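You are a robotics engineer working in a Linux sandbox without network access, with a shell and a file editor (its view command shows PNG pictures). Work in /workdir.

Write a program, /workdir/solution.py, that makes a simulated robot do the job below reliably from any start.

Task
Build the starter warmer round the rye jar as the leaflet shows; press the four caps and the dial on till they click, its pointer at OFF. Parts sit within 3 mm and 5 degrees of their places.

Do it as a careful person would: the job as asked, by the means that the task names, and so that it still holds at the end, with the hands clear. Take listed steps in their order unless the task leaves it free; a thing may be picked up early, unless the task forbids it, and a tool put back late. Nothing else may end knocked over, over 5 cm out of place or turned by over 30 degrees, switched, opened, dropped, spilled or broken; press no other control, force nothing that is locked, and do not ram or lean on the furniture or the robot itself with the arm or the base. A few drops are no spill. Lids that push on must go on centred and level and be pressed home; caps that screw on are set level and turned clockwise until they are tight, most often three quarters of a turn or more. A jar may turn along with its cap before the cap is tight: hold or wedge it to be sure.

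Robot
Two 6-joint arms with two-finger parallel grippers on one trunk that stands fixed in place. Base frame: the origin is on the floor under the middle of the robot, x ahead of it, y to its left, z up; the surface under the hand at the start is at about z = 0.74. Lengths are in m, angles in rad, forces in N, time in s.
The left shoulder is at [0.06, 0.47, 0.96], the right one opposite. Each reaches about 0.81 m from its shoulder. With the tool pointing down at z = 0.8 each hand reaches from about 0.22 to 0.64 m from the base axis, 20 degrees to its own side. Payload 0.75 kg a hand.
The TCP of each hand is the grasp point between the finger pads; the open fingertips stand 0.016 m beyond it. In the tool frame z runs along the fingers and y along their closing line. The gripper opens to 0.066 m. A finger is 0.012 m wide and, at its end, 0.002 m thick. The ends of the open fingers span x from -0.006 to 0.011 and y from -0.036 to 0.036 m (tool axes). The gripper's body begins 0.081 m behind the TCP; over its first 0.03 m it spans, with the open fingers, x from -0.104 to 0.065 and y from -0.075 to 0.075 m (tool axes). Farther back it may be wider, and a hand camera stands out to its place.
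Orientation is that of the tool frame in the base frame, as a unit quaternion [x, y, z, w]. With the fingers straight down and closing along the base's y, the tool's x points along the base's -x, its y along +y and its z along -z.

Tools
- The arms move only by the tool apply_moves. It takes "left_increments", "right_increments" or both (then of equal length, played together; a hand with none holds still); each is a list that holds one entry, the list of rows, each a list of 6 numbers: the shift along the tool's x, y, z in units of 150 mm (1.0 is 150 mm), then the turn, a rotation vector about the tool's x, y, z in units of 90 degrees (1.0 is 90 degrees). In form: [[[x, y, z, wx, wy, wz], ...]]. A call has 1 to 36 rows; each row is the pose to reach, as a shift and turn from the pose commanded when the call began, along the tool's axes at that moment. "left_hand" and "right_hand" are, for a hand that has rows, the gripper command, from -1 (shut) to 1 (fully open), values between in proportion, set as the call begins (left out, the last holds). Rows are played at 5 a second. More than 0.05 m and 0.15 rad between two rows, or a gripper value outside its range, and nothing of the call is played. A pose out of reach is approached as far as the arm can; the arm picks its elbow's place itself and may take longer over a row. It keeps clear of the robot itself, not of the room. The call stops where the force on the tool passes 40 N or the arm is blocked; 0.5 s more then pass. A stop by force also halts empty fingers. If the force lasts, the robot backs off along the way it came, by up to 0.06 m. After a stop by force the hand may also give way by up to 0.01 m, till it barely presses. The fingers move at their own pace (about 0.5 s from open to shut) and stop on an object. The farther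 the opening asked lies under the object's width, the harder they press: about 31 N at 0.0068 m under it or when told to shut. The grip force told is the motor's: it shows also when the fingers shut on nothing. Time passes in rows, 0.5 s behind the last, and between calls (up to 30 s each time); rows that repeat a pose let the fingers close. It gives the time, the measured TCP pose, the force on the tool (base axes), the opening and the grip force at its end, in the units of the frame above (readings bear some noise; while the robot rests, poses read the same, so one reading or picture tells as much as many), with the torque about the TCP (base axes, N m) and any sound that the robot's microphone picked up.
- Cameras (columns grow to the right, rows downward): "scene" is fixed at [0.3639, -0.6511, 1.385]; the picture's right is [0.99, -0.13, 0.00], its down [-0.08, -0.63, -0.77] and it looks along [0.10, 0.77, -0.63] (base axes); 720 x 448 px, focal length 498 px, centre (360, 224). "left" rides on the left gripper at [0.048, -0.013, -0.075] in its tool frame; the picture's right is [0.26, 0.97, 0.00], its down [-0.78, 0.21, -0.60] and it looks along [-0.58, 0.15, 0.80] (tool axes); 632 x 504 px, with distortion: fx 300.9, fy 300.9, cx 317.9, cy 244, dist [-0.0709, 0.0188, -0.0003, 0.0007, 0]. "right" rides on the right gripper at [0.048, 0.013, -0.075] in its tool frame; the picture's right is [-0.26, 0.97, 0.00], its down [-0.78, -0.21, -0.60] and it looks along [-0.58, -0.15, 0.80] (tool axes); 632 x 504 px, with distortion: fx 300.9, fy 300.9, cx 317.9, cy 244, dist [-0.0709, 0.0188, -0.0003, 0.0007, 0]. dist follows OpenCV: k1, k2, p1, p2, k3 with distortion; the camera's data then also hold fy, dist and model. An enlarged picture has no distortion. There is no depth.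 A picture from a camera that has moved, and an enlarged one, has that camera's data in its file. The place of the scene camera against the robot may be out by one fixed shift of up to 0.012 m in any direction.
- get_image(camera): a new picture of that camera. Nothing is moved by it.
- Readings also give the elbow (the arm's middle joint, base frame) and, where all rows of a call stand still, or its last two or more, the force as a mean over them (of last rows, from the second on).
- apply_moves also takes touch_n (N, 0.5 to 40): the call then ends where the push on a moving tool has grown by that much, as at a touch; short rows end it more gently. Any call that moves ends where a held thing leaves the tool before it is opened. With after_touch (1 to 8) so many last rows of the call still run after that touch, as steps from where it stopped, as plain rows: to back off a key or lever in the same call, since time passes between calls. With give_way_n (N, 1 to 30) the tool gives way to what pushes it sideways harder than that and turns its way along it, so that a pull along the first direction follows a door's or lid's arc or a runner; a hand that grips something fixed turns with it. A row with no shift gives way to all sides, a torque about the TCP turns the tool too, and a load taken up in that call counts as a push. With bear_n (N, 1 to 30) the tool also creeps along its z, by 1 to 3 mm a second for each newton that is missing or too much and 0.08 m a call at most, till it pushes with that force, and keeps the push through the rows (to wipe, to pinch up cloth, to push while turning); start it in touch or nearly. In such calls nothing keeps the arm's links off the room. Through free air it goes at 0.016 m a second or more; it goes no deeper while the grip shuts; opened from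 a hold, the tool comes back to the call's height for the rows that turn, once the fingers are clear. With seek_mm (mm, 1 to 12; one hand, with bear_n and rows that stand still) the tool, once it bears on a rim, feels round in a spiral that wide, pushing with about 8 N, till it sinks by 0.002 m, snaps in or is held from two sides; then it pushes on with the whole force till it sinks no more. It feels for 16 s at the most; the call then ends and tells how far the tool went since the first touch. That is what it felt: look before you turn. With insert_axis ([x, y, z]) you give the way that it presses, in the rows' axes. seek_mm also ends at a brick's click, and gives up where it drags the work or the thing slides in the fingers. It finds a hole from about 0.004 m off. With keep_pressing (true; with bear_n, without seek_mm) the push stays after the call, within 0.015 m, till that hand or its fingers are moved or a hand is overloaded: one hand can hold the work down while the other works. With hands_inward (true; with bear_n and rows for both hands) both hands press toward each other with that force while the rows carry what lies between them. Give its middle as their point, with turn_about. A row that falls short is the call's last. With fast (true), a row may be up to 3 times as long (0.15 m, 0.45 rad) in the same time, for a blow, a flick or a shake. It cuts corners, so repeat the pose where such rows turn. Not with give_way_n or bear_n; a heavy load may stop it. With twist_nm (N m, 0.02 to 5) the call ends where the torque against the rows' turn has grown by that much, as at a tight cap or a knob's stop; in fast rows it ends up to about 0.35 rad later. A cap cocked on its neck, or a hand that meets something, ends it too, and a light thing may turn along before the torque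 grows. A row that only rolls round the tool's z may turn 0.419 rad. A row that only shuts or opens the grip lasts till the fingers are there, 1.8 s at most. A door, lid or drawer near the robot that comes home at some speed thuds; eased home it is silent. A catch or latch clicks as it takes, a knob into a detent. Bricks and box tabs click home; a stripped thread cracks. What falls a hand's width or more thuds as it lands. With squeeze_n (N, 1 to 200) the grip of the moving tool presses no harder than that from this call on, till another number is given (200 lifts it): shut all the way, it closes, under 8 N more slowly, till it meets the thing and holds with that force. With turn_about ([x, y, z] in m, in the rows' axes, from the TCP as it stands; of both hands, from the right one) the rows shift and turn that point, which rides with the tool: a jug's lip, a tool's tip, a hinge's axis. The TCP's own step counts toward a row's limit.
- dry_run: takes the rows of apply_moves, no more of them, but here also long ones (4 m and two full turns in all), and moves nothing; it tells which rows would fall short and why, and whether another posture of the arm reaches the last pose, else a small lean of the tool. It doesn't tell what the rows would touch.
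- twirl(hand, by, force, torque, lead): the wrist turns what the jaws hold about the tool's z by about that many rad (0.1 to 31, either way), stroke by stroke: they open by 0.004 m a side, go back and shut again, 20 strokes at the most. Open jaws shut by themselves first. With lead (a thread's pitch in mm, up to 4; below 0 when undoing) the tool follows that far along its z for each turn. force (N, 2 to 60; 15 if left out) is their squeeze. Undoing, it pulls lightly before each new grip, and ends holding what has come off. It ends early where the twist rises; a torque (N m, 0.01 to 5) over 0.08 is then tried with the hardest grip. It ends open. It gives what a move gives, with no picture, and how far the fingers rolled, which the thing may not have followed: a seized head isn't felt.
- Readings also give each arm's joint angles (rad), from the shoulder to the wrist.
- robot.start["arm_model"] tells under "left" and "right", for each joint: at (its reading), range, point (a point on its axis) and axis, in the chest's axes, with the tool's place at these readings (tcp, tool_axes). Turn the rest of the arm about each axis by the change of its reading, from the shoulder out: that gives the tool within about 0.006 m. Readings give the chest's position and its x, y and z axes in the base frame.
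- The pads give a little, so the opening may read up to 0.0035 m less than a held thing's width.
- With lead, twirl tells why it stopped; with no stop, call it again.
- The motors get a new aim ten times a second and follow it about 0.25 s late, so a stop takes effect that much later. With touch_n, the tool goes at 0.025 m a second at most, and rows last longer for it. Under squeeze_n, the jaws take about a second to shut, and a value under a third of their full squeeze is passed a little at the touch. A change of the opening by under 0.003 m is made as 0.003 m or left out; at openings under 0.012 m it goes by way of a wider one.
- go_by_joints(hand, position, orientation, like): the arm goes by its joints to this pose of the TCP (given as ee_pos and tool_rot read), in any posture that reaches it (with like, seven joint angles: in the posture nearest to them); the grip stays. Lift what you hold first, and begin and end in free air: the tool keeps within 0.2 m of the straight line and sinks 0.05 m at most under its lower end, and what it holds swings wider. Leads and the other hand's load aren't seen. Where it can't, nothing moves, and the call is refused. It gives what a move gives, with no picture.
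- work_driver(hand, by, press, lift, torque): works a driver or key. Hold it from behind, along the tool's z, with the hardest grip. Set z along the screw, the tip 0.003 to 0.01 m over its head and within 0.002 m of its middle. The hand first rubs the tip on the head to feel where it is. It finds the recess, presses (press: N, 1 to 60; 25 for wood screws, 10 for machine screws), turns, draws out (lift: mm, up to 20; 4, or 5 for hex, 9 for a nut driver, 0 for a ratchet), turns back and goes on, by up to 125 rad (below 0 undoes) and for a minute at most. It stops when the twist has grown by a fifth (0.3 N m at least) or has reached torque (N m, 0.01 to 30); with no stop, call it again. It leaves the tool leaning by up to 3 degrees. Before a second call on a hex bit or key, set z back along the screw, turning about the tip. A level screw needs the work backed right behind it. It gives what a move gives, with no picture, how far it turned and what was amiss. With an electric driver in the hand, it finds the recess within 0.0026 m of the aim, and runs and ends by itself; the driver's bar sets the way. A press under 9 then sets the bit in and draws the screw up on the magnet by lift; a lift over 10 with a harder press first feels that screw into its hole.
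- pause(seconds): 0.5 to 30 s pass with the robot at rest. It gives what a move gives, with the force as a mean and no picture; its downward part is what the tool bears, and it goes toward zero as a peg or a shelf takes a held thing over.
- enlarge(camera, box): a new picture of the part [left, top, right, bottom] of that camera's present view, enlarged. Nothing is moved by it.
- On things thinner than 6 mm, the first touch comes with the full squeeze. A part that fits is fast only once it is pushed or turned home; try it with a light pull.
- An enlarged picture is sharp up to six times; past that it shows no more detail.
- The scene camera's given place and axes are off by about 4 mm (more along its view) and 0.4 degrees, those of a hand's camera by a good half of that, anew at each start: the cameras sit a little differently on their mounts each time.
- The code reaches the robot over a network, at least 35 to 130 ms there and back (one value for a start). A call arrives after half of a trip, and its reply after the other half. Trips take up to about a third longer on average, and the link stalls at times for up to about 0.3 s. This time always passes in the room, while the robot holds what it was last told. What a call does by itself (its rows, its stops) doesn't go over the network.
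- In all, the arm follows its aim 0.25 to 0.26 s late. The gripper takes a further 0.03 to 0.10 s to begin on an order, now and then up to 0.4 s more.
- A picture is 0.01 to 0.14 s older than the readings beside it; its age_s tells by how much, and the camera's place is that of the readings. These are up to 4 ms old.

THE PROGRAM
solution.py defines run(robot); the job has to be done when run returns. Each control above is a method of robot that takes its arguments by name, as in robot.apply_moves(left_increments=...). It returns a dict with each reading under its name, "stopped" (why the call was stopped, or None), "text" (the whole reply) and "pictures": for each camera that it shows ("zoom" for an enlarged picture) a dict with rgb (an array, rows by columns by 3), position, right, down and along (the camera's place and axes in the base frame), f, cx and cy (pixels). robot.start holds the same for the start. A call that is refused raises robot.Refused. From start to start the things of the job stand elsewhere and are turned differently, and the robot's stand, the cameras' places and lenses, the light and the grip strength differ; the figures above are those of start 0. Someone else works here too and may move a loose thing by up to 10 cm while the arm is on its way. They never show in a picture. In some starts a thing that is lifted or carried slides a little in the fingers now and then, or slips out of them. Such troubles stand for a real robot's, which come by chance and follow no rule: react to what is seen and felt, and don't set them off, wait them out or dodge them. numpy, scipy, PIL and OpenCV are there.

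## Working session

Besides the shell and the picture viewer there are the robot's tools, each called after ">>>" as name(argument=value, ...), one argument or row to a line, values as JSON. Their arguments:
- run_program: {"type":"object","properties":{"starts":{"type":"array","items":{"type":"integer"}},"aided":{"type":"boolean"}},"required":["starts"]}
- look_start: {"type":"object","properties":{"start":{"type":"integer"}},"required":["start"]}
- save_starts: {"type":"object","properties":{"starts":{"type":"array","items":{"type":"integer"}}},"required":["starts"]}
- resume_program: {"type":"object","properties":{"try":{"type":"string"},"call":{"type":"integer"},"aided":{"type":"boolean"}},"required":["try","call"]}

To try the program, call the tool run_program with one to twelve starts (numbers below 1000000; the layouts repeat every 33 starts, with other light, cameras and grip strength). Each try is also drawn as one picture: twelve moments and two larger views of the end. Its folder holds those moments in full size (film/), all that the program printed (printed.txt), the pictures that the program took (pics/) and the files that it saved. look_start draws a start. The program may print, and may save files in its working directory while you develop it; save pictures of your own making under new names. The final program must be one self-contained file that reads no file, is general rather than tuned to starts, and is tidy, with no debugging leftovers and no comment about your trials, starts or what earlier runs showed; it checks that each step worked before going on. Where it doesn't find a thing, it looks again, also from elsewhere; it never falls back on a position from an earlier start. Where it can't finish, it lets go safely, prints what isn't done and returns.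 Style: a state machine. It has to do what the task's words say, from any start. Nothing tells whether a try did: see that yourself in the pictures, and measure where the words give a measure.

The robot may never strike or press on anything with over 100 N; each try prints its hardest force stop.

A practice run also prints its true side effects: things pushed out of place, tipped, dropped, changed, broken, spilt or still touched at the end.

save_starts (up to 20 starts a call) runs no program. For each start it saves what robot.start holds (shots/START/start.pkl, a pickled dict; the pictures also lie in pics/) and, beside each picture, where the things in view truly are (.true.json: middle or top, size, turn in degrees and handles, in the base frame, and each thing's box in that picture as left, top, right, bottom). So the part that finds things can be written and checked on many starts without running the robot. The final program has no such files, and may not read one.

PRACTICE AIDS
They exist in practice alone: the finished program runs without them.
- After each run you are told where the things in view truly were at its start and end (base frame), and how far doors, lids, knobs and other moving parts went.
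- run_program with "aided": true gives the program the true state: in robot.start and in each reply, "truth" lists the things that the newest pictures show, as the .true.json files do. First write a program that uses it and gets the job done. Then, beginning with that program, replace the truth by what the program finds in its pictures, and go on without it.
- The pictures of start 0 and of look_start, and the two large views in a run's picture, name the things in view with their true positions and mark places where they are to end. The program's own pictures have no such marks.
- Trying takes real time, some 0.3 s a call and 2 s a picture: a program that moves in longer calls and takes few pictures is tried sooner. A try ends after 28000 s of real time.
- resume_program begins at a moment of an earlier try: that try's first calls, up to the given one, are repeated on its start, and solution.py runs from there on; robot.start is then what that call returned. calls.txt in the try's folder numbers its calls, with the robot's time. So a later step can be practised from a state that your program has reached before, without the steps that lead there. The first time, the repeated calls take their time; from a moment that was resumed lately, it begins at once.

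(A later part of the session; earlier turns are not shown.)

View /workdir/tmp/a.png

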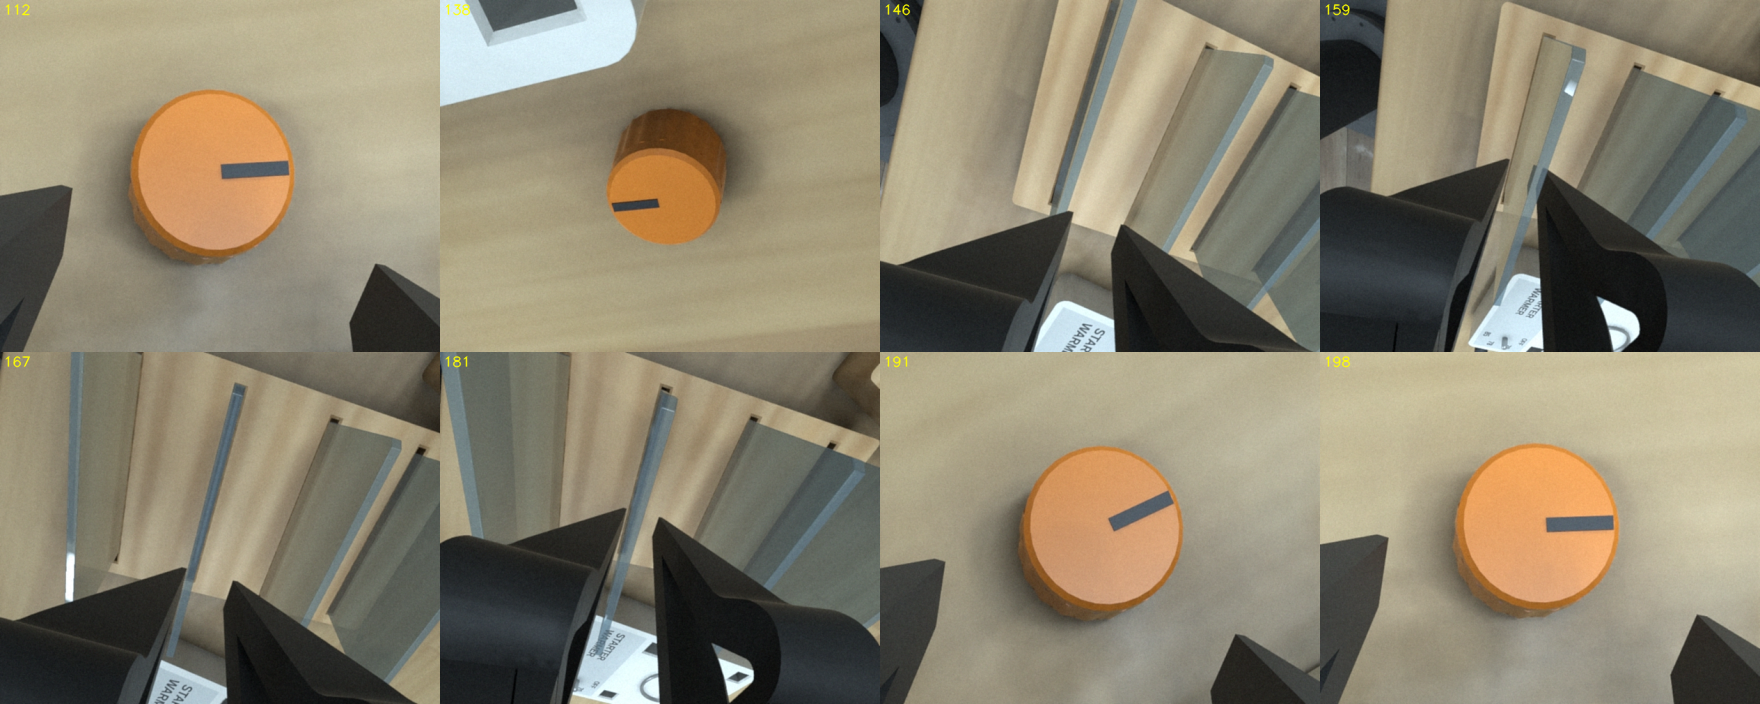

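```bash
cd /workdir; wc -l src/*; cat src/h_job.py
```

```text
   209 src/a_head.py
   297 src/b_arm.py
   315 src/c_view.py
   400 src/d_parts.py
   344 src/e_bench.py
   367 src/f_plan.py
   286 src/g_hands.py
   276 src/h_job.py
  2494 total


# ---------------------------------------------------------------- the job

MOST_SETBACKS = 20
MOST_DRAGS = 9
MOST_ASIDES = 20
EASY = 4.0  # the cost up to which a direct way is taken without a thought of handing the part on
UNREADABLE = ValueError, IndexError, cv2.error  # what comes of a picture that shows too little


class Job:
    """The state machine. Each state does one thing and returns the next state."""

    def __init__(self, robot):
        self.bench = Bench(robot)
        self.robot = robot  # dev
        self.hands, self.steps = Hands(self.bench), leaflet_steps()
        self.seat = self.plan = None  # the seat being filled, and the way being taken
        self.onward = self.arrange  # the state that had a part put aside
        self.origin = None  # where the part in the hand came from: its pose and what it stood in
        self.drags, self.asides = 0, 0  # how many drags there were, and how many parts were put aside
        self.stuck = []  # the parts not to be put aside any more
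        self.trouble, self.setbacks = None, 0
        self.troubles = (Setback, robot.Refused) + UNREADABLE

    def run(self, state=None):  # dev
        state = state or self.calibrate  # dev
    #final def run(self):
        """Goes from state to state; a step that has not worked leads to recovery."""
        #final state = self.calibrate
        while state:
            self.robot.state(self, state)
            try:
                state = state()
            except self.troubles as trouble:
                print(f"Setback: {trouble}.")
                self.trouble, self.setbacks = trouble, self.setbacks + 1
                if self.plan:
                    self.plan.arm.mishaps.append(self.plan.arm.tool)
                state = self.recover if self.setbacks <= MOST_SETBACKS else self.finish

    def seats(self):
        return [seat for step in self.steps for seat in step]

    # ---- getting ready

    def calibrate(self):
        bench = self.bench
        for arm in (bench.right, bench.left):
            bench.learn_wood(arm, bench.overview(arm, [(0.42, 0.05 * arm.side)]))
        bench.search_base()
        bench.calibrate(len(BASE_POSTURES))
        return self.survey

    def survey(self):
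        """Finds all things; while some are missing, it looks from further places."""
        bench, views = self.bench, []
        for shift in ((0, 0), (0.06, 0.07), (-0.05, -0.08)):
            for arm in bench.arms:
                new = bench.overview(arm, np.add(SURVEY_SPOTS[arm.name], shift))
                bench.learn_wood(arm, new)
                views += new
            missing = bench.take_stock(views)
            if not missing:
                return self.arrange
        raise Setback("not found: " + ", ".join(missing))

    def arrange(self):
        """Step 1: stands the racks and the base where the hands can work, with what is in the way put aside."""
        bench, self.seat, self.onward = self.bench, None, self.arrange
        racks = [rack for rack in bench.all(PostRack) + bench.all(PaneRack) if rack.riders]
        movable = all(seat.done and seat.kind in (Dial, Plate) for seat in self.seats() if seat.part)
        for thing in racks + [bench.base] * movable:
            self.plan = self.drags < MOST_DRAGS and plan_drag(bench, thing, self.stuck)
            if self.plan and not self.plan.in_the_way:
                return self.drag
            if self.plan:
                part, path = self.plan.in_the_way[0], self.plan.path
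                swept = [solid.at(step) for step in path for solid in thing.solids]
                self.plan = plan_aside(bench, part, swept, path[-1] if thing is bench.base else bench.base.frame)
                self.stuck += [] if self.plan else [part]
                return self.pick if self.plan else self.arrange
        return self.clear

    def drag(self):
        self.drags += 1
        self.hands.drag(self.plan)
        return self.arrange

    def clear(self):
        """Moves away what the walls would shut in, and measures the base anew if it has moved."""
        bench = self.bench
        if apart(bench.base.frame, bench.stands[-1]) > 0.01:
            bench.calibrate(4)
        for part in bench.loose():
            later = isinstance(part, (Frame, Cap, Lid, Toppled)) and part not in self.stuck
            near = apart(part.frame, bench.base.frame) < 0.2
            if later and near and hindered(bench, part, 4, [TOWER.at(bench.base.frame)]):
                self.plan = plan_aside(bench, part, [], bench.base.frame)
                self.stuck.append(part)
                if self.plan:
                    return self.pick
        return self.choose

    # ---- one part after the other

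    def choose(self):
        """Takes up the leaflet's next step: its farthest seat first, with the part that is easiest to bring."""
        bench, self.onward = self.bench, self.choose
        step = next((step for step in self.steps if not all(seat.done for seat in step)), None)
        if step is None:
            return self.finish
        for part in bench.all(Toppled):
            self.seat, self.plan = None, plan_righting(bench, part)
            if self.plan:
                return self.pick
            if all(other in bench.base.riders for other in bench.all(part.upright)) and part.upright is step[0].kind:
                raise Lost(part, "cannot be stood up")
        seats = sorted((seat for seat in step if not seat.done),
                       key=lambda seat: (not seat.part, -reaches(bench, (bench.base.frame @ seat.place)[:, 3])[0]))
        for seat in seats:
            waiting = [part for part in bench.all(seat.kind) if part not in bench.base.riders]
            parts = [seat.part] if seat.part else waiting
            self.seat, self.plan = seat, best_plan(bench, parts, seat.targets(bench.base.frame), seat)
            if not (seat.kind.racked or seat.part or self.plan and self.plan.cost < EASY):
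                relay = plan_relay(bench, parts, seat, self.plan.cost - 2 if self.plan else np.inf)
                if relay:
                    self.seat, self.plan = None, relay
            if self.plan:
                return self.reseat if seat.part else self.pick
        self.seat, self.plan = None, plan_access(bench, parts)
        if self.plan:
            return self.pick
        raise Lost(parts[0], "cannot be brought to its place")

    def pick(self):
        arm, part = self.plan.arm, self.plan.part
        self.asides += not self.seat
        if self.asides > MOST_ASIDES:
            return self.finish
        self.hands.grasp(arm, part, self.plan.hold)
        self.origin = part.frame, self.bench.carrier(part)
        self.hands.lift(arm, part.lift)
        return self.insert if self.seat else self.put_aside

    def put_aside(self):
        self.hands.set_down(self.plan.arm, self.plan.target)
        if isinstance(self.plan.part, Toppled):
            self.bench.relocate(self.plan.part)
        return self.onward

    def insert(self):
        arm, seat, base = self.plan.arm, self.seat, self.bench.base
        turn = yaw_of(inverse(base.frame @ seat.place) @ self.plan.target)
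        arm.clicked = False
        self.hands.insert(arm, seat, seat.place @ flat(yaw=turn - (wrap(turn, seat.period) if seat.period else 0)))
        seat.part = arm.load
        base.riders.append(seat.part)
        return self.press if seat.kind.clicks else self.release

    def press(self):
        self.hands.press(self.plan.arm)
        return self.release

    def release(self):
        self.hands.let_go(self.plan.arm)
        self.seat.clicked = self.seat.kind.clicks and self.plan.arm.clicked
        return self.check

    def check(self):
        """Looks at how a part sits; of a cap that has clicked and not come off again, that tells enough."""
        seat = self.seat
        if (seat.period or not seat.clicked) and not seat.fits(self.hands.misfit(self.plan.arm, seat)):
            raise Setback(f"the {seat.kind.name} does not sit right")
        return self.push if seat.kind.clicks and not seat.clicked else self.tick_off

    def tick_off(self):
        seat, place = self.seat, self.bench.base.frame @ self.seat.place
        offset = inverse(place) @ seat.part.frame
        seat.part.frame = place @ (flat(yaw=yaw_of(offset)) if seat.rise else level(offset, 0.0))
        seat.done = True
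        return self.choose

    def push(self):
        arm, seat = self.plan.arm, self.seat
        self.hands.push(arm, seat.part)
        seat.clicked = arm.clicked
        if not seat.clicked:
            raise Setback(f"the {seat.kind.name} has not clicked")
        return self.check

    def reseat(self):
        """Takes hold of a part that does not sit right: to turn and press it, or to lift it and put it in anew."""
        arm, seat, part = self.plan.arm, self.seat, self.seat.part
        self.hands.grasp(arm, part, self.plan.hold)
        arm.clicked = seat.clicked
        askew = apart(part.frame, self.bench.base.frame @ seat.place) > 0.0025 or lean_of(part.frame) > 5 * DEG
        if not part.clicks or askew and not seat.clicked:
            seat.part = None
            self.hands.lift(arm, seat.rise + 0.008)
            return self.insert
        if seat.period:
            turn = yaw_of(inverse(part.frame) @ self.bench.base.frame @ seat.place)
            arm.shift(arm.tool @ inverse(arm.hold) @ flat(yaw=turn) @ arm.hold)
        return self.press

    # ---- when something has gone wrong, and at the end

    def free_hands(self):
        """Puts back what a hand holds and draws both hands clear; returns a part that has slipped out, if any."""
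        bench, fallen = self.bench, None
        for arm in bench.arms:
            part = arm.load
            if part and not arm.has_hold():
                arm.load = None
                if not isinstance(self.plan, Drag):
                    fallen, part.frame = part, level(arm.tool @ inverse(arm.hold), part.floor)
                    bench.lifted(part)
            elif part and (part is bench.base or bench.carrier(part)):
                self.hands.let_go(arm)
            elif part:
                self.hands.put_back(arm, *self.origin)
            self.hands.withdraw(arm)
        return fallen

    def recover(self):
        """Frees the hands and looks for what is lost; what slipped out over a rack or seat is sought there first."""
        bench, seat = self.bench, self.seat
        fallen = self.free_hands()
        if not bench.clutter:
            return self.calibrate
        if fallen and seat and apart(fallen.frame, bench.base.frame @ seat.place) < 0.01:
            seat.part, fallen.frame = fallen, level(fallen.frame, (bench.base.frame @ seat.place)[2, 3])
            bench.base.riders.append(fallen)
            self.plan.arm.grip(fallen.opening())
            return self.check
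        lost = fallen or getattr(self.trouble, "thing", None)
        if fallen and fallen.racked and apart(fallen.frame, self.origin[0]) < 0.01:
            fallen.frame = self.origin[0]
            self.origin[1].riders.append(fallen)
        elif lost:
            self.seat = next((seat for seat in self.seats() if seat.part is lost), None)
            if self.seat:
                return self.look_again
            bench.relocate(bench.carrier(lost) or lost)
        return self.arrange

    def look_again(self):
        """Looks from further sides at a seat in which its part was not seen, before that is sought elsewhere."""
        bench, seat, part = self.bench, self.seat, self.seat.part
        seat.done, top = False, carry(bench.base.frame @ seat.place, part.height * UP)
        for side, arm in itertools.product((0, 60 * DEG), bench.arms):
            with suppress(Lost):
                if bench.face(arm, top, 0.16, 0.08, side, side):
                    fits = seat.fits(self.hands.misfit(arm, seat, part.sure))
                    return self.tick_off if fits and seat.clicked == part.clicks else self.choose
        seat.part = None
        bench.lifted(part)
        bench.relocate(part)
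        return self.arrange

    def finish(self):
        """Leaves the hands empty and clear, and tells what is not done."""
        last = [partial(action, arm) for action in (self.hands.abandon, self.bench.park) for arm in self.bench.arms]
        for action in [self.free_hands] + last:
            try:
                action()
            except self.troubles as trouble:
                print(f"While clearing the hands: {trouble}.")
        left = [seat.kind.name for seat in self.seats() if not seat.done]
        print("Not done: " + ", ".join(left) + "." if left else "The warmer is built.")


def run(robot):
    Job(robot).run()
```

```bash
cd /workdir; cat src/f_plan.py
```

```text
# ---------------------------------------------------------------- planning

SOCKET_DEPTH = 0.0205
SHOULDERS = Post.shoulder - SOCKET_DEPTH  # how high the frame lies over the base
TOWER = slab(0.061, 0.061, 0, SHOULDERS + 0.02)
HOVER = 0.018  # how high over its way in a part is first held
DRAG_STEP = 0.01
RUBBING = 0.08  # how far from its middle, on the whole, the base rubs on the table
WORTH_A_DRAG = 2.5  # the least gain in cost for which a thing is dragged
LEAST_BEND = 0.56  # the elbow's reading at the longest reach that leaves room to correct
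MOST_DROOP = 1.195  # the same for the shoulder


@dataclass(eq=False)
class Seat:
    """A part's place on the base."""
    kind: type
    place: np.ndarray
    rise: float  # how far the part goes in
    period: float  # the turn after which the part fits again; 0 if it fits at any turn
    part: Thing = None  # what has been put there
    clicked: bool = False
    done: bool = False  # whether that sits as it should

    @property
    def slack(self):
        """How high a part may stand and yet count as in, or as ready to be pressed."""
        return self.rise - 0.004 if self.kind.clicks else 0.003

    def fits(self, misfit):
        """Whether a part with this shift, lean and turn sits right; once clicked, only its turn can be wrong."""
        x, y, z, lean, _, turn = misfit
        astray = np.hypot(x, y) > self.kind.leeway or z > max(self.slack, self.kind.leeway) or lean > 3.5 * DEG
        return abs(turn) < 3 * DEG and (self.clicked or not astray)

    def targets(self, base):
        turns = np.arange(0, 2 * np.pi - 1e-6, self.period or 15 * DEG)
        return [(0.0, base @ self.place @ flat(yaw=yaw)) for yaw in turns]


def leaflet_steps():
    """The seats of the leaflet's steps 2 to 9. Within a step the order is free."""
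    return [[Seat(Dial, flat(0.035, -0.093, 0.001, QUARTER), 0.011, 2 * np.pi)],
            [Seat(Plate, flat(z=MM), 0.003, 0)],
            [Seat(Jar, flat(z=MM + Plate.height), 0.0, 0)],
            [Seat(Post, flat(x, y, -SOCKET_DEPTH), SOCKET_DEPTH, QUARTER) for x, y in CORNERS],
            [Seat(Pane, flat(yaw=k * QUARTER) @ flat(0, 0.05, MM), SHOULDERS - MM, np.pi) for k in range(4)],
            [Seat(Frame, flat(z=SHOULDERS), Post.height - Post.shoulder, QUARTER)],
            [Seat(Cap, flat(x, y, SHOULDERS + Frame.height), 0.008, 0) for x, y in CORNERS],
            [Seat(Lid, flat(z=SHOULDERS + Frame.height - 0.0058), 0.006, QUARTER)]]


@dataclass
class Plan:
    """One arm's way to take a part and put it somewhere."""
    cost: float
    arm: Arm
    part: Thing
    hold: np.ndarray  # the tool's pose in the part's frame
    target: np.ndarray  # the part's pose at the end


@dataclass
class Drag:
    """One arm's way to slide the base, or a rack, over the table by a handle."""
    arm: Arm
    thing: Thing
    handle: Thing
    hold: np.ndarray  # the tool's pose in the handle's frame
    path: list  # the thing's poses on the way
    in_the_way: list  # the parts that have to be put aside first


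def standing_off(kind, hold):
    """The hold drawn back along the fingers till their tips are well over the part."""
    return hold @ flat(z=(kind.height + 0.016 - carry(hold, PAD)[:, 2].min()) / hold[2, 2])


def strain(arm, tools, opening, solids):
    """How awkward some tool poses are for an arm; endless where it cannot take them or would touch something."""
    postures = []
    for tool in tools:
        joints = arm.solve(tool)
        postures.append(joints)
        if joints is None or joints[1] > MOST_DROOP or joints[2] < LEAST_BEND:
            return np.inf
        if abs(joints - postures[-2:][0]).max() > 1:
            return np.inf
    postures = np.array(postures)
    bulk = np.vstack([arm.bulk(joints, hand_balls(opening)) for joints in postures])
    if clearance(bulk, solids) < 0.0005:
        return np.inf
    tight = max(0.0, 1 - clearance(bulk + [0, 0, 0.007, 0], solids) / 0.008)
    stretched, straight = max(0.0, 1.0 - postures[:, 2].min()), max(0.0, 0.7 - postures[:, 4].min())
    near_end = max(0.0, abs(postures[:, 5]).max() - 2.6)
    mishaps = sum(apart(tools[0], tool) < 0.025 and np.linalg.norm(untwist(inverse(tool) @ tools[0])[3:]) < 0.22
                  for tool in arm.mishaps)
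    return (4 * tight + 12 * stretched ** 2 + 20 * (straight ** 2 + near_end) + 0.05 * (postures[0, [3, 5]] ** 2).sum()
            + 1.5 * mishaps)


def ways_to_take(bench, parts, care=1.0, further=(), without=()):
    """Yields the cost, part, arm and hold of each way to take one of some parts, after the cost of its tilt alone."""
    kind, obstacles = type(parts[0]), [bench.obstacles(part, *without) + list(further) for part in parts]
    tilts = range(kind.tilts[0], kind.tilts[1] + 1, 5)
    for tilting, degrees in sorted((care * (tilt / 15) ** 2 + excess(-tilt, 20, 8), tilt) for tilt in tilts):
        for (part, solids), arm, hold in itertools.product(zip(parts, obstacles), bench.arms, kind.holds(degrees)):
            tools = part.frame @ hold, raised(part.frame @ hold, part.lift), part.frame @ standing_off(kind, hold)
            yield tilting, tilting + strain(arm, tools, kind.opening(), solids), part, arm, hold


def cost_to_take(bench, part, further=(), without=()):
    """The least cost of taking a part, with some further solids in the way or without some things."""
    least = np.inf
    for tilting, taking, *_ in ways_to_take(bench, [part], 1.0, further, without):
        if tilting >= least:
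            break
        least = min(least, taking)
    return least


def hindered(bench, part, by, further=(), without=()):
    """Whether a part costs more by so much to take with some further solids about than without some things."""
    return cost_to_take(bench, part, further) > cost_to_take(bench, part, without=without) + by


def best_plan(bench, parts, targets, seat=None, limit=np.inf):
    """The easiest way for either arm to put one of some parts at one of some poses, or None.

    The targets are pairs of a cost and a pose, the cheapest first; they lie on the table unless a seat is given.
    """
    best, known, rise = None, {}, seat.rise if seat else 0.0
    solids = bench.obstacles(*parts[:1] * (len(parts) == 1))
    for tilting, taking, part, arm, hold in ways_to_take(bench, parts, seat.kind.care if seat else 0.4):
        if tilting + targets[0][0] >= limit:
            break
        for cost, target in targets:
            if taking + cost >= limit:
                break
            end = target @ hold
            key = arm.name, (end.round(4) + 0.0).tobytes()
            if key not in known:
                tools = [raised(end, up) for up in (rise + HOVER, rise / 2, 0)]
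                known[key] = strain(arm, tools, part.opening(), solids)
            if taking + cost + known[key] < limit:
                limit = taking + cost + known[key]
                best = Plan(limit, arm, part, hold, target)
    return best


class Floor:
    """How far each spot of the table lies from the clutter, and from each of some groups of solids."""

    def __init__(self, bench, groups):
        self.grid = grid = bench.clutter.grid
        free = [~np.any([grid.covered(solid) for solid in group], 0) for group in groups]
        self.maps = np.array([bench.clutter.distance + 0.005] + [
            (cv2.distanceTransform(cells.astype("u1"), cv2.DIST_L2, 5) - 0.5) * grid.cell for cells in free])

    def room(self, points):
        """The least distance of each set of points from the clutter and from each group."""
        column, row = np.moveaxis(np.clip(self.grid.cells(points), 0, np.array(self.maps.shape[:0:-1]) - 1), -1, 0)
        return self.maps[:, row, column].min(-1)


def reaches(bench, places):
    """How far some places lie from the left and from the right shoulder."""
    return [np.linalg.norm(places[..., :2] - arm.shoulder[:2], axis=-1) for arm in bench.arms]


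def excess(length, easy, unit_of_cost):
    return (np.maximum(length - easy, 0) / unit_of_cost) ** 2


def placed(poses, points):
    """Points of a thing, seen from above, at each of some rows of x, y and yaw."""
    spots = (poses[..., :1] + 1j * poses[..., 1:2]) + np.exp(1j * poses[..., 2:]) * (points[:, 0] + 1j * points[:, 1])
    return np.stack([spots.real, spots.imag], -1)


def awkwardness(bench, thing, poses, shielded, slack=1.0):
    """What it would cost to work with the base, or a rack, at some rows of x, y and yaw.

    The left hand has to reach over the base's far wall, and to fit between the near wall and the trunk. At a rack it
    gains reach only by tilting along the slots. A rack has to end near where it stood, but may stray for a while from
    parts that it shields from the hands.
    """
    if isinstance(thing, Base):
        left, right = reaches(bench, poses)
        far_wall = np.sort(reaches(bench, placed(poses, CORNERS))[0])[..., 2]
        return (excess(left, 0.49, 0.018) + excess(far_wall, 0.535, 0.005) + excess(-poses[..., 0], -0.34, 0.007)
                + 8 * np.log1p(excess(right, 0.57, 0.022) / 8))
    feet = carry(inverse(thing.frame), [rider.frame[:3, 3] for rider in thing.riders])
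    slots = placed(poses, feet)
    tilted = np.minimum(*(reaches(bench, placed(poses, feet + (sway, 0, 0)))[0] for sway in (-0.08, 0.08)))
    cost = (excess(reaches(bench, slots)[0].max(-1), thing.easy_reach, 0.012)
            + excess(tilted.max(-1), thing.easy_reach, 0.003))
    for part in shielded:
        wanted = max(0.19, min(apart(part.frame, rider.frame) for rider in thing.riders) + 0.02)
        cost = cost + 20 * (np.linalg.norm(slots - part.frame[:2, 3], axis=-1).min(-1) < wanted)
    off = np.maximum(np.linalg.norm(poses[..., :2] - thing.home[:2, 3], axis=-1) / 0.04,
                     abs(wrap(poses[..., 2] - yaw_of(thing.home))) / (17 * DEG))
    return cost + (3 if shielded else 1000) * (off > slack)


def trails(thing, grip):
    """The rows of x, y and yaw that a thing goes through, step by step, when a point of it is led along various curves.

    The base is too heavy to be turned by the fingers, so it trails; a rack turns with the hand.
    """
    heading, bend = np.array(list(itertools.product(np.arange(0, 360, 10) * DEG, (-12, -6, 0, 6, 12)))).T
    lever = grip - complex(*thing.solids[0].corners.mean(0)[:2])
    yaw, rows = yaw_of(thing.frame) + 0 * bend, []
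    point = complex(*thing.frame[:2, 3]) + grip * np.exp(1j * yaw)
    for step in range(28):
        way = DRAG_STEP * np.exp(1j * (heading + bend * DRAG_STEP * step))
        trailing = (way * np.conj(lever * np.exp(1j * yaw))).imag / (RUBBING ** 2 + abs(lever) ** 2)
        point, yaw = point + way, yaw + (trailing if isinstance(thing, Base) else bend * DRAG_STEP / 2)
        middle = point - grip * np.exp(1j * yaw)
        rows.append(np.c_[middle.real, middle.imag, yaw])
    return np.stack(rows, 1)


def plan_drag(bench, thing, stuck=()):
    """A drag that brings the base, or a rack, within easier reach, or None. What is stuck cannot be put aside."""
    now = np.array([*thing.frame[:2, 3], yaw_of(thing.frame)])
    near = [part for part in bench.loose() if apart(part.frame, thing.frame) < 0.3 and part not in stuck]
    shielded = [part for part in near if thing is not bench.base and isinstance(part, (Dial, Plate, Jar))
                and hindered(bench, part, 9, without=[thing] + thing.riders)]
    best, limit = None, awkwardness(bench, thing, now, shielded, 1.1) - WORTH_A_DRAG
    if limit < 0:
        return None
    others = [other for other in bench.things if other is not thing and not bench.carrier(other)]
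    floor, solids = Floor(bench, [other.bodies() for other in others]), bench.obstacles(thing, *thing.riders)
    tolls = np.array([np.inf] + [1.0 if other in bench.loose() and other not in stuck else np.inf for other in others])
    low, high = thing.solids[0].corners.min(0), thing.solids[0].corners.max(0)
    rim = rectangle(low[0], high[0], low[1], high[1], 0, -0.004, 0.012)
    margins = np.minimum(0.012, floor.room(placed(now, rim)) - 0.003)[:, None, None]

    @lru_cache(maxsize=None)
    def pulls(x, y):
        paths = trails(thing, complex(x, y))
        blocked = np.logical_or.accumulate(floor.room(placed(paths, rim)) < margins, -1)
        costs = awkwardness(bench, thing, paths, shielded) + np.where(blocked, tolls[:, None, None], 0).sum(0)
        return paths, blocked, costs + 6 * DRAG_STEP * np.arange(paths.shape[1])

    for _, taking, handle, arm, hold in ways_to_take(bench, [thing] if thing is bench.base else thing.riders, 0.2):
        if taking >= limit:
            continue
        inward = inverse(thing.frame) @ handle.frame @ hold
        paths, blocked, costs = pulls(*carry(inward, handle.pinch(hold))[:2].round(2))
        for curve in np.argsort(costs.min(1))[:12]:
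            steps = costs[curve].argmin()
            if taking + costs[curve, steps] >= limit:
                break
            path = [flat(x, y, thing.floor, yaw) for x, y, yaw in paths[curve, steps::-2][::-1]]
            tools = [step @ inward for step in [thing.frame] + path]
            cost = taking + costs[curve, steps] + strain(arm, tools, handle.opening(), solids)
            if cost < limit:
                in_the_way = list(itertools.compress(others, blocked[1:, curve, steps]))
                limit, best = cost, Drag(arm, thing, handle, hold, path, in_the_way)
    if best:
        end = best.path[-1]
        moved = [solid.at(end @ inverse(thing.frame)) for each in [thing] + thing.riders for solid in each.bodies()]
        best.in_the_way += [part for part in near if part not in best.in_the_way
                            and apart(part.frame, end) < 0.25 and hindered(bench, part, 4, moved)]
    return best


def free_spots(bench, part, cost_at, count, keep_off=()):
    """Some good places on the table for a part, well apart; each is a list of cost and pose at various turns."""
    floor = Floor(bench, [bench.bodies(part) + list(keep_off)])
    room = floor.maps.min(0) - part.skin()[:, 0].max()
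    costs = cost_at(floor.grid.points(TABLE)) + excess(-room, -0.045, 0.02) + 1000 * (room < 0.012)
    spots = []
    for score, row, column in floor.grid.peaks(-costs, count, 0.03):
        turns = np.array([0, 1, -1, 2, -2, 3, -3, 4, -4, 5, -5, 6, -6, 8, -8, 10, -10, 12]) * 15 * DEG
        poses = [flat(floor.grid.xs[column], floor.grid.ys[row], TABLE, yaw_of(part.frame) + turn) for turn in turns]
        spots.append([(-score, spot) for spot in poses
                      if score > -1000 and floor.room(carry(spot, part.skin())).min() > 0.008])
    return [spot for spot in spots if spot]


def spots_for(bench, arm, part, count, keep_off=()):
    """Free places near a part that lie within an arm's easy reach."""
    def cost_at(places):
        reach = reaches(bench, places)[bench.arms.index(arm)]
        distance = np.linalg.norm(places - part.frame[:3, 3], axis=-1)
        return excess(reach, 0.53, 0.04) + excess(-reach, -0.33, 0.02) + 4 * distance

    return free_spots(bench, part, cost_at, count, keep_off)


def cheapest_first(targets):
    return sorted(targets, key=lambda target: target[0])


def plan_aside(bench, part, keep_off, base):
    """A way to put a part off some solids and, if there is room, well away from where the base is to stand; or None."""
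    for reach in (0.15, 0.12, 0.07):
        solids = keep_off + [drum(reach, 0, MM).at(base)]
        targets = [target for arm in bench.arms for spot in spots_for(bench, arm, part, 8, solids) for target in spot]
        plan = targets and best_plan(bench, [part], cheapest_first(targets))
        if plan:
            return plan


def plan_unloading(bench, arm, keep_off):
    """The pose on the table, off some solids, at which an arm most easily stands the part that it holds."""
    part, solids = arm.load, bench.obstacles(arm.load)
    targets = [(cost + strain(arm, [raised(end, up) @ arm.hold for up in (HOVER, 0)], part.opening(), solids), end)
               for spot in spots_for(bench, arm, part, 6, keep_off) for cost, end in spot]
    if not any(cost < np.inf for cost, _ in targets):
        raise Setback(f"there is no free place for the {part.name}")
    return cheapest_first(targets)[0][1]


def plan_access(bench, parts):
    """A way to put aside a loose part that keeps the hands from one of some parts, or None."""
    for part, other in itertools.product(parts, bench.loose()):
        beside = other is not part and apart(part.frame, other.frame) < 0.2
        if beside and cost_to_take(bench, part, without=[other]) < np.inf:
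            plan = plan_aside(bench, other, [drum(0.15, 0, MM).at(part.frame)], bench.base.frame)
            if plan and cost_to_take(bench, part) == np.inf:
                return plan


def plan_relay(bench, parts, seat, limit):
    """A way to stand a part on the table where it is easier to take to its seat, with either arm; or None."""
    part, best = min(parts, key=lambda part: abs(part.frame[1, 3])), None
    start, nearer = part.frame, bench.nearer(part.frame)
    shared = free_spots(bench, part, lambda places: excess(np.maximum(*reaches(bench, places)), 0.55, 0.03), 7)
    for spot in shared + spots_for(bench, nearer, part, 4):
        first = best_plan(bench, [part], [(0.0, target) for _, target in spot], limit=limit)
        if first:
            part.frame = first.target
            second = best_plan(bench, [part], seat.targets(bench.base.frame), seat, limit - first.cost)
            part.frame = start
            if second:
                best, limit = first, first.cost + second.cost - 0.5
    return best


def plan_righting(bench, part):
    """A way to tip a toppled part a quarter turn toward upright or else to lay it where that can be done; or None."""
    def tipped(spots):
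        turns = [(toll, resting(part.upright, part.tip - QUARTER + lean * DEG) @ inverse(part.attitude))
                 for lean, toll in ((10, 0), (20, 1), (30, 6))]
        return cheapest_first((cost + toll, spot @ turn) for cost, spot in spots for toll, turn in turns)

    spots = cheapest_first((cost, spot @ flat(yaw=yaw)) for arm in bench.arms
                           for (cost, spot), *_ in spots_for(bench, arm, part, 12) for yaw in np.arange(8) * 45 * DEG)
    if part.tip > QUARTER:
        part.frame = min((part.frame @ flat(yaw=yaw) for yaw in np.arange(6) * 30 * DEG),
                         key=lambda frame: cost_to_take(bench, type(part)(frame), without=[part]))
    if cost_to_take(bench, part) == np.inf:
        return plan_access(bench, [part])
    start, plan = part.frame, spots and best_plan(bench, [part], tipped(spots))
    for cost, spot in spots:
        if not plan:
            part.frame = spot
            onward = best_plan(bench, [part], tipped([(cost, spot)]))
            part.frame = start
            plan = onward and best_plan(bench, [part], [(cost, spot)])
    return plan
```

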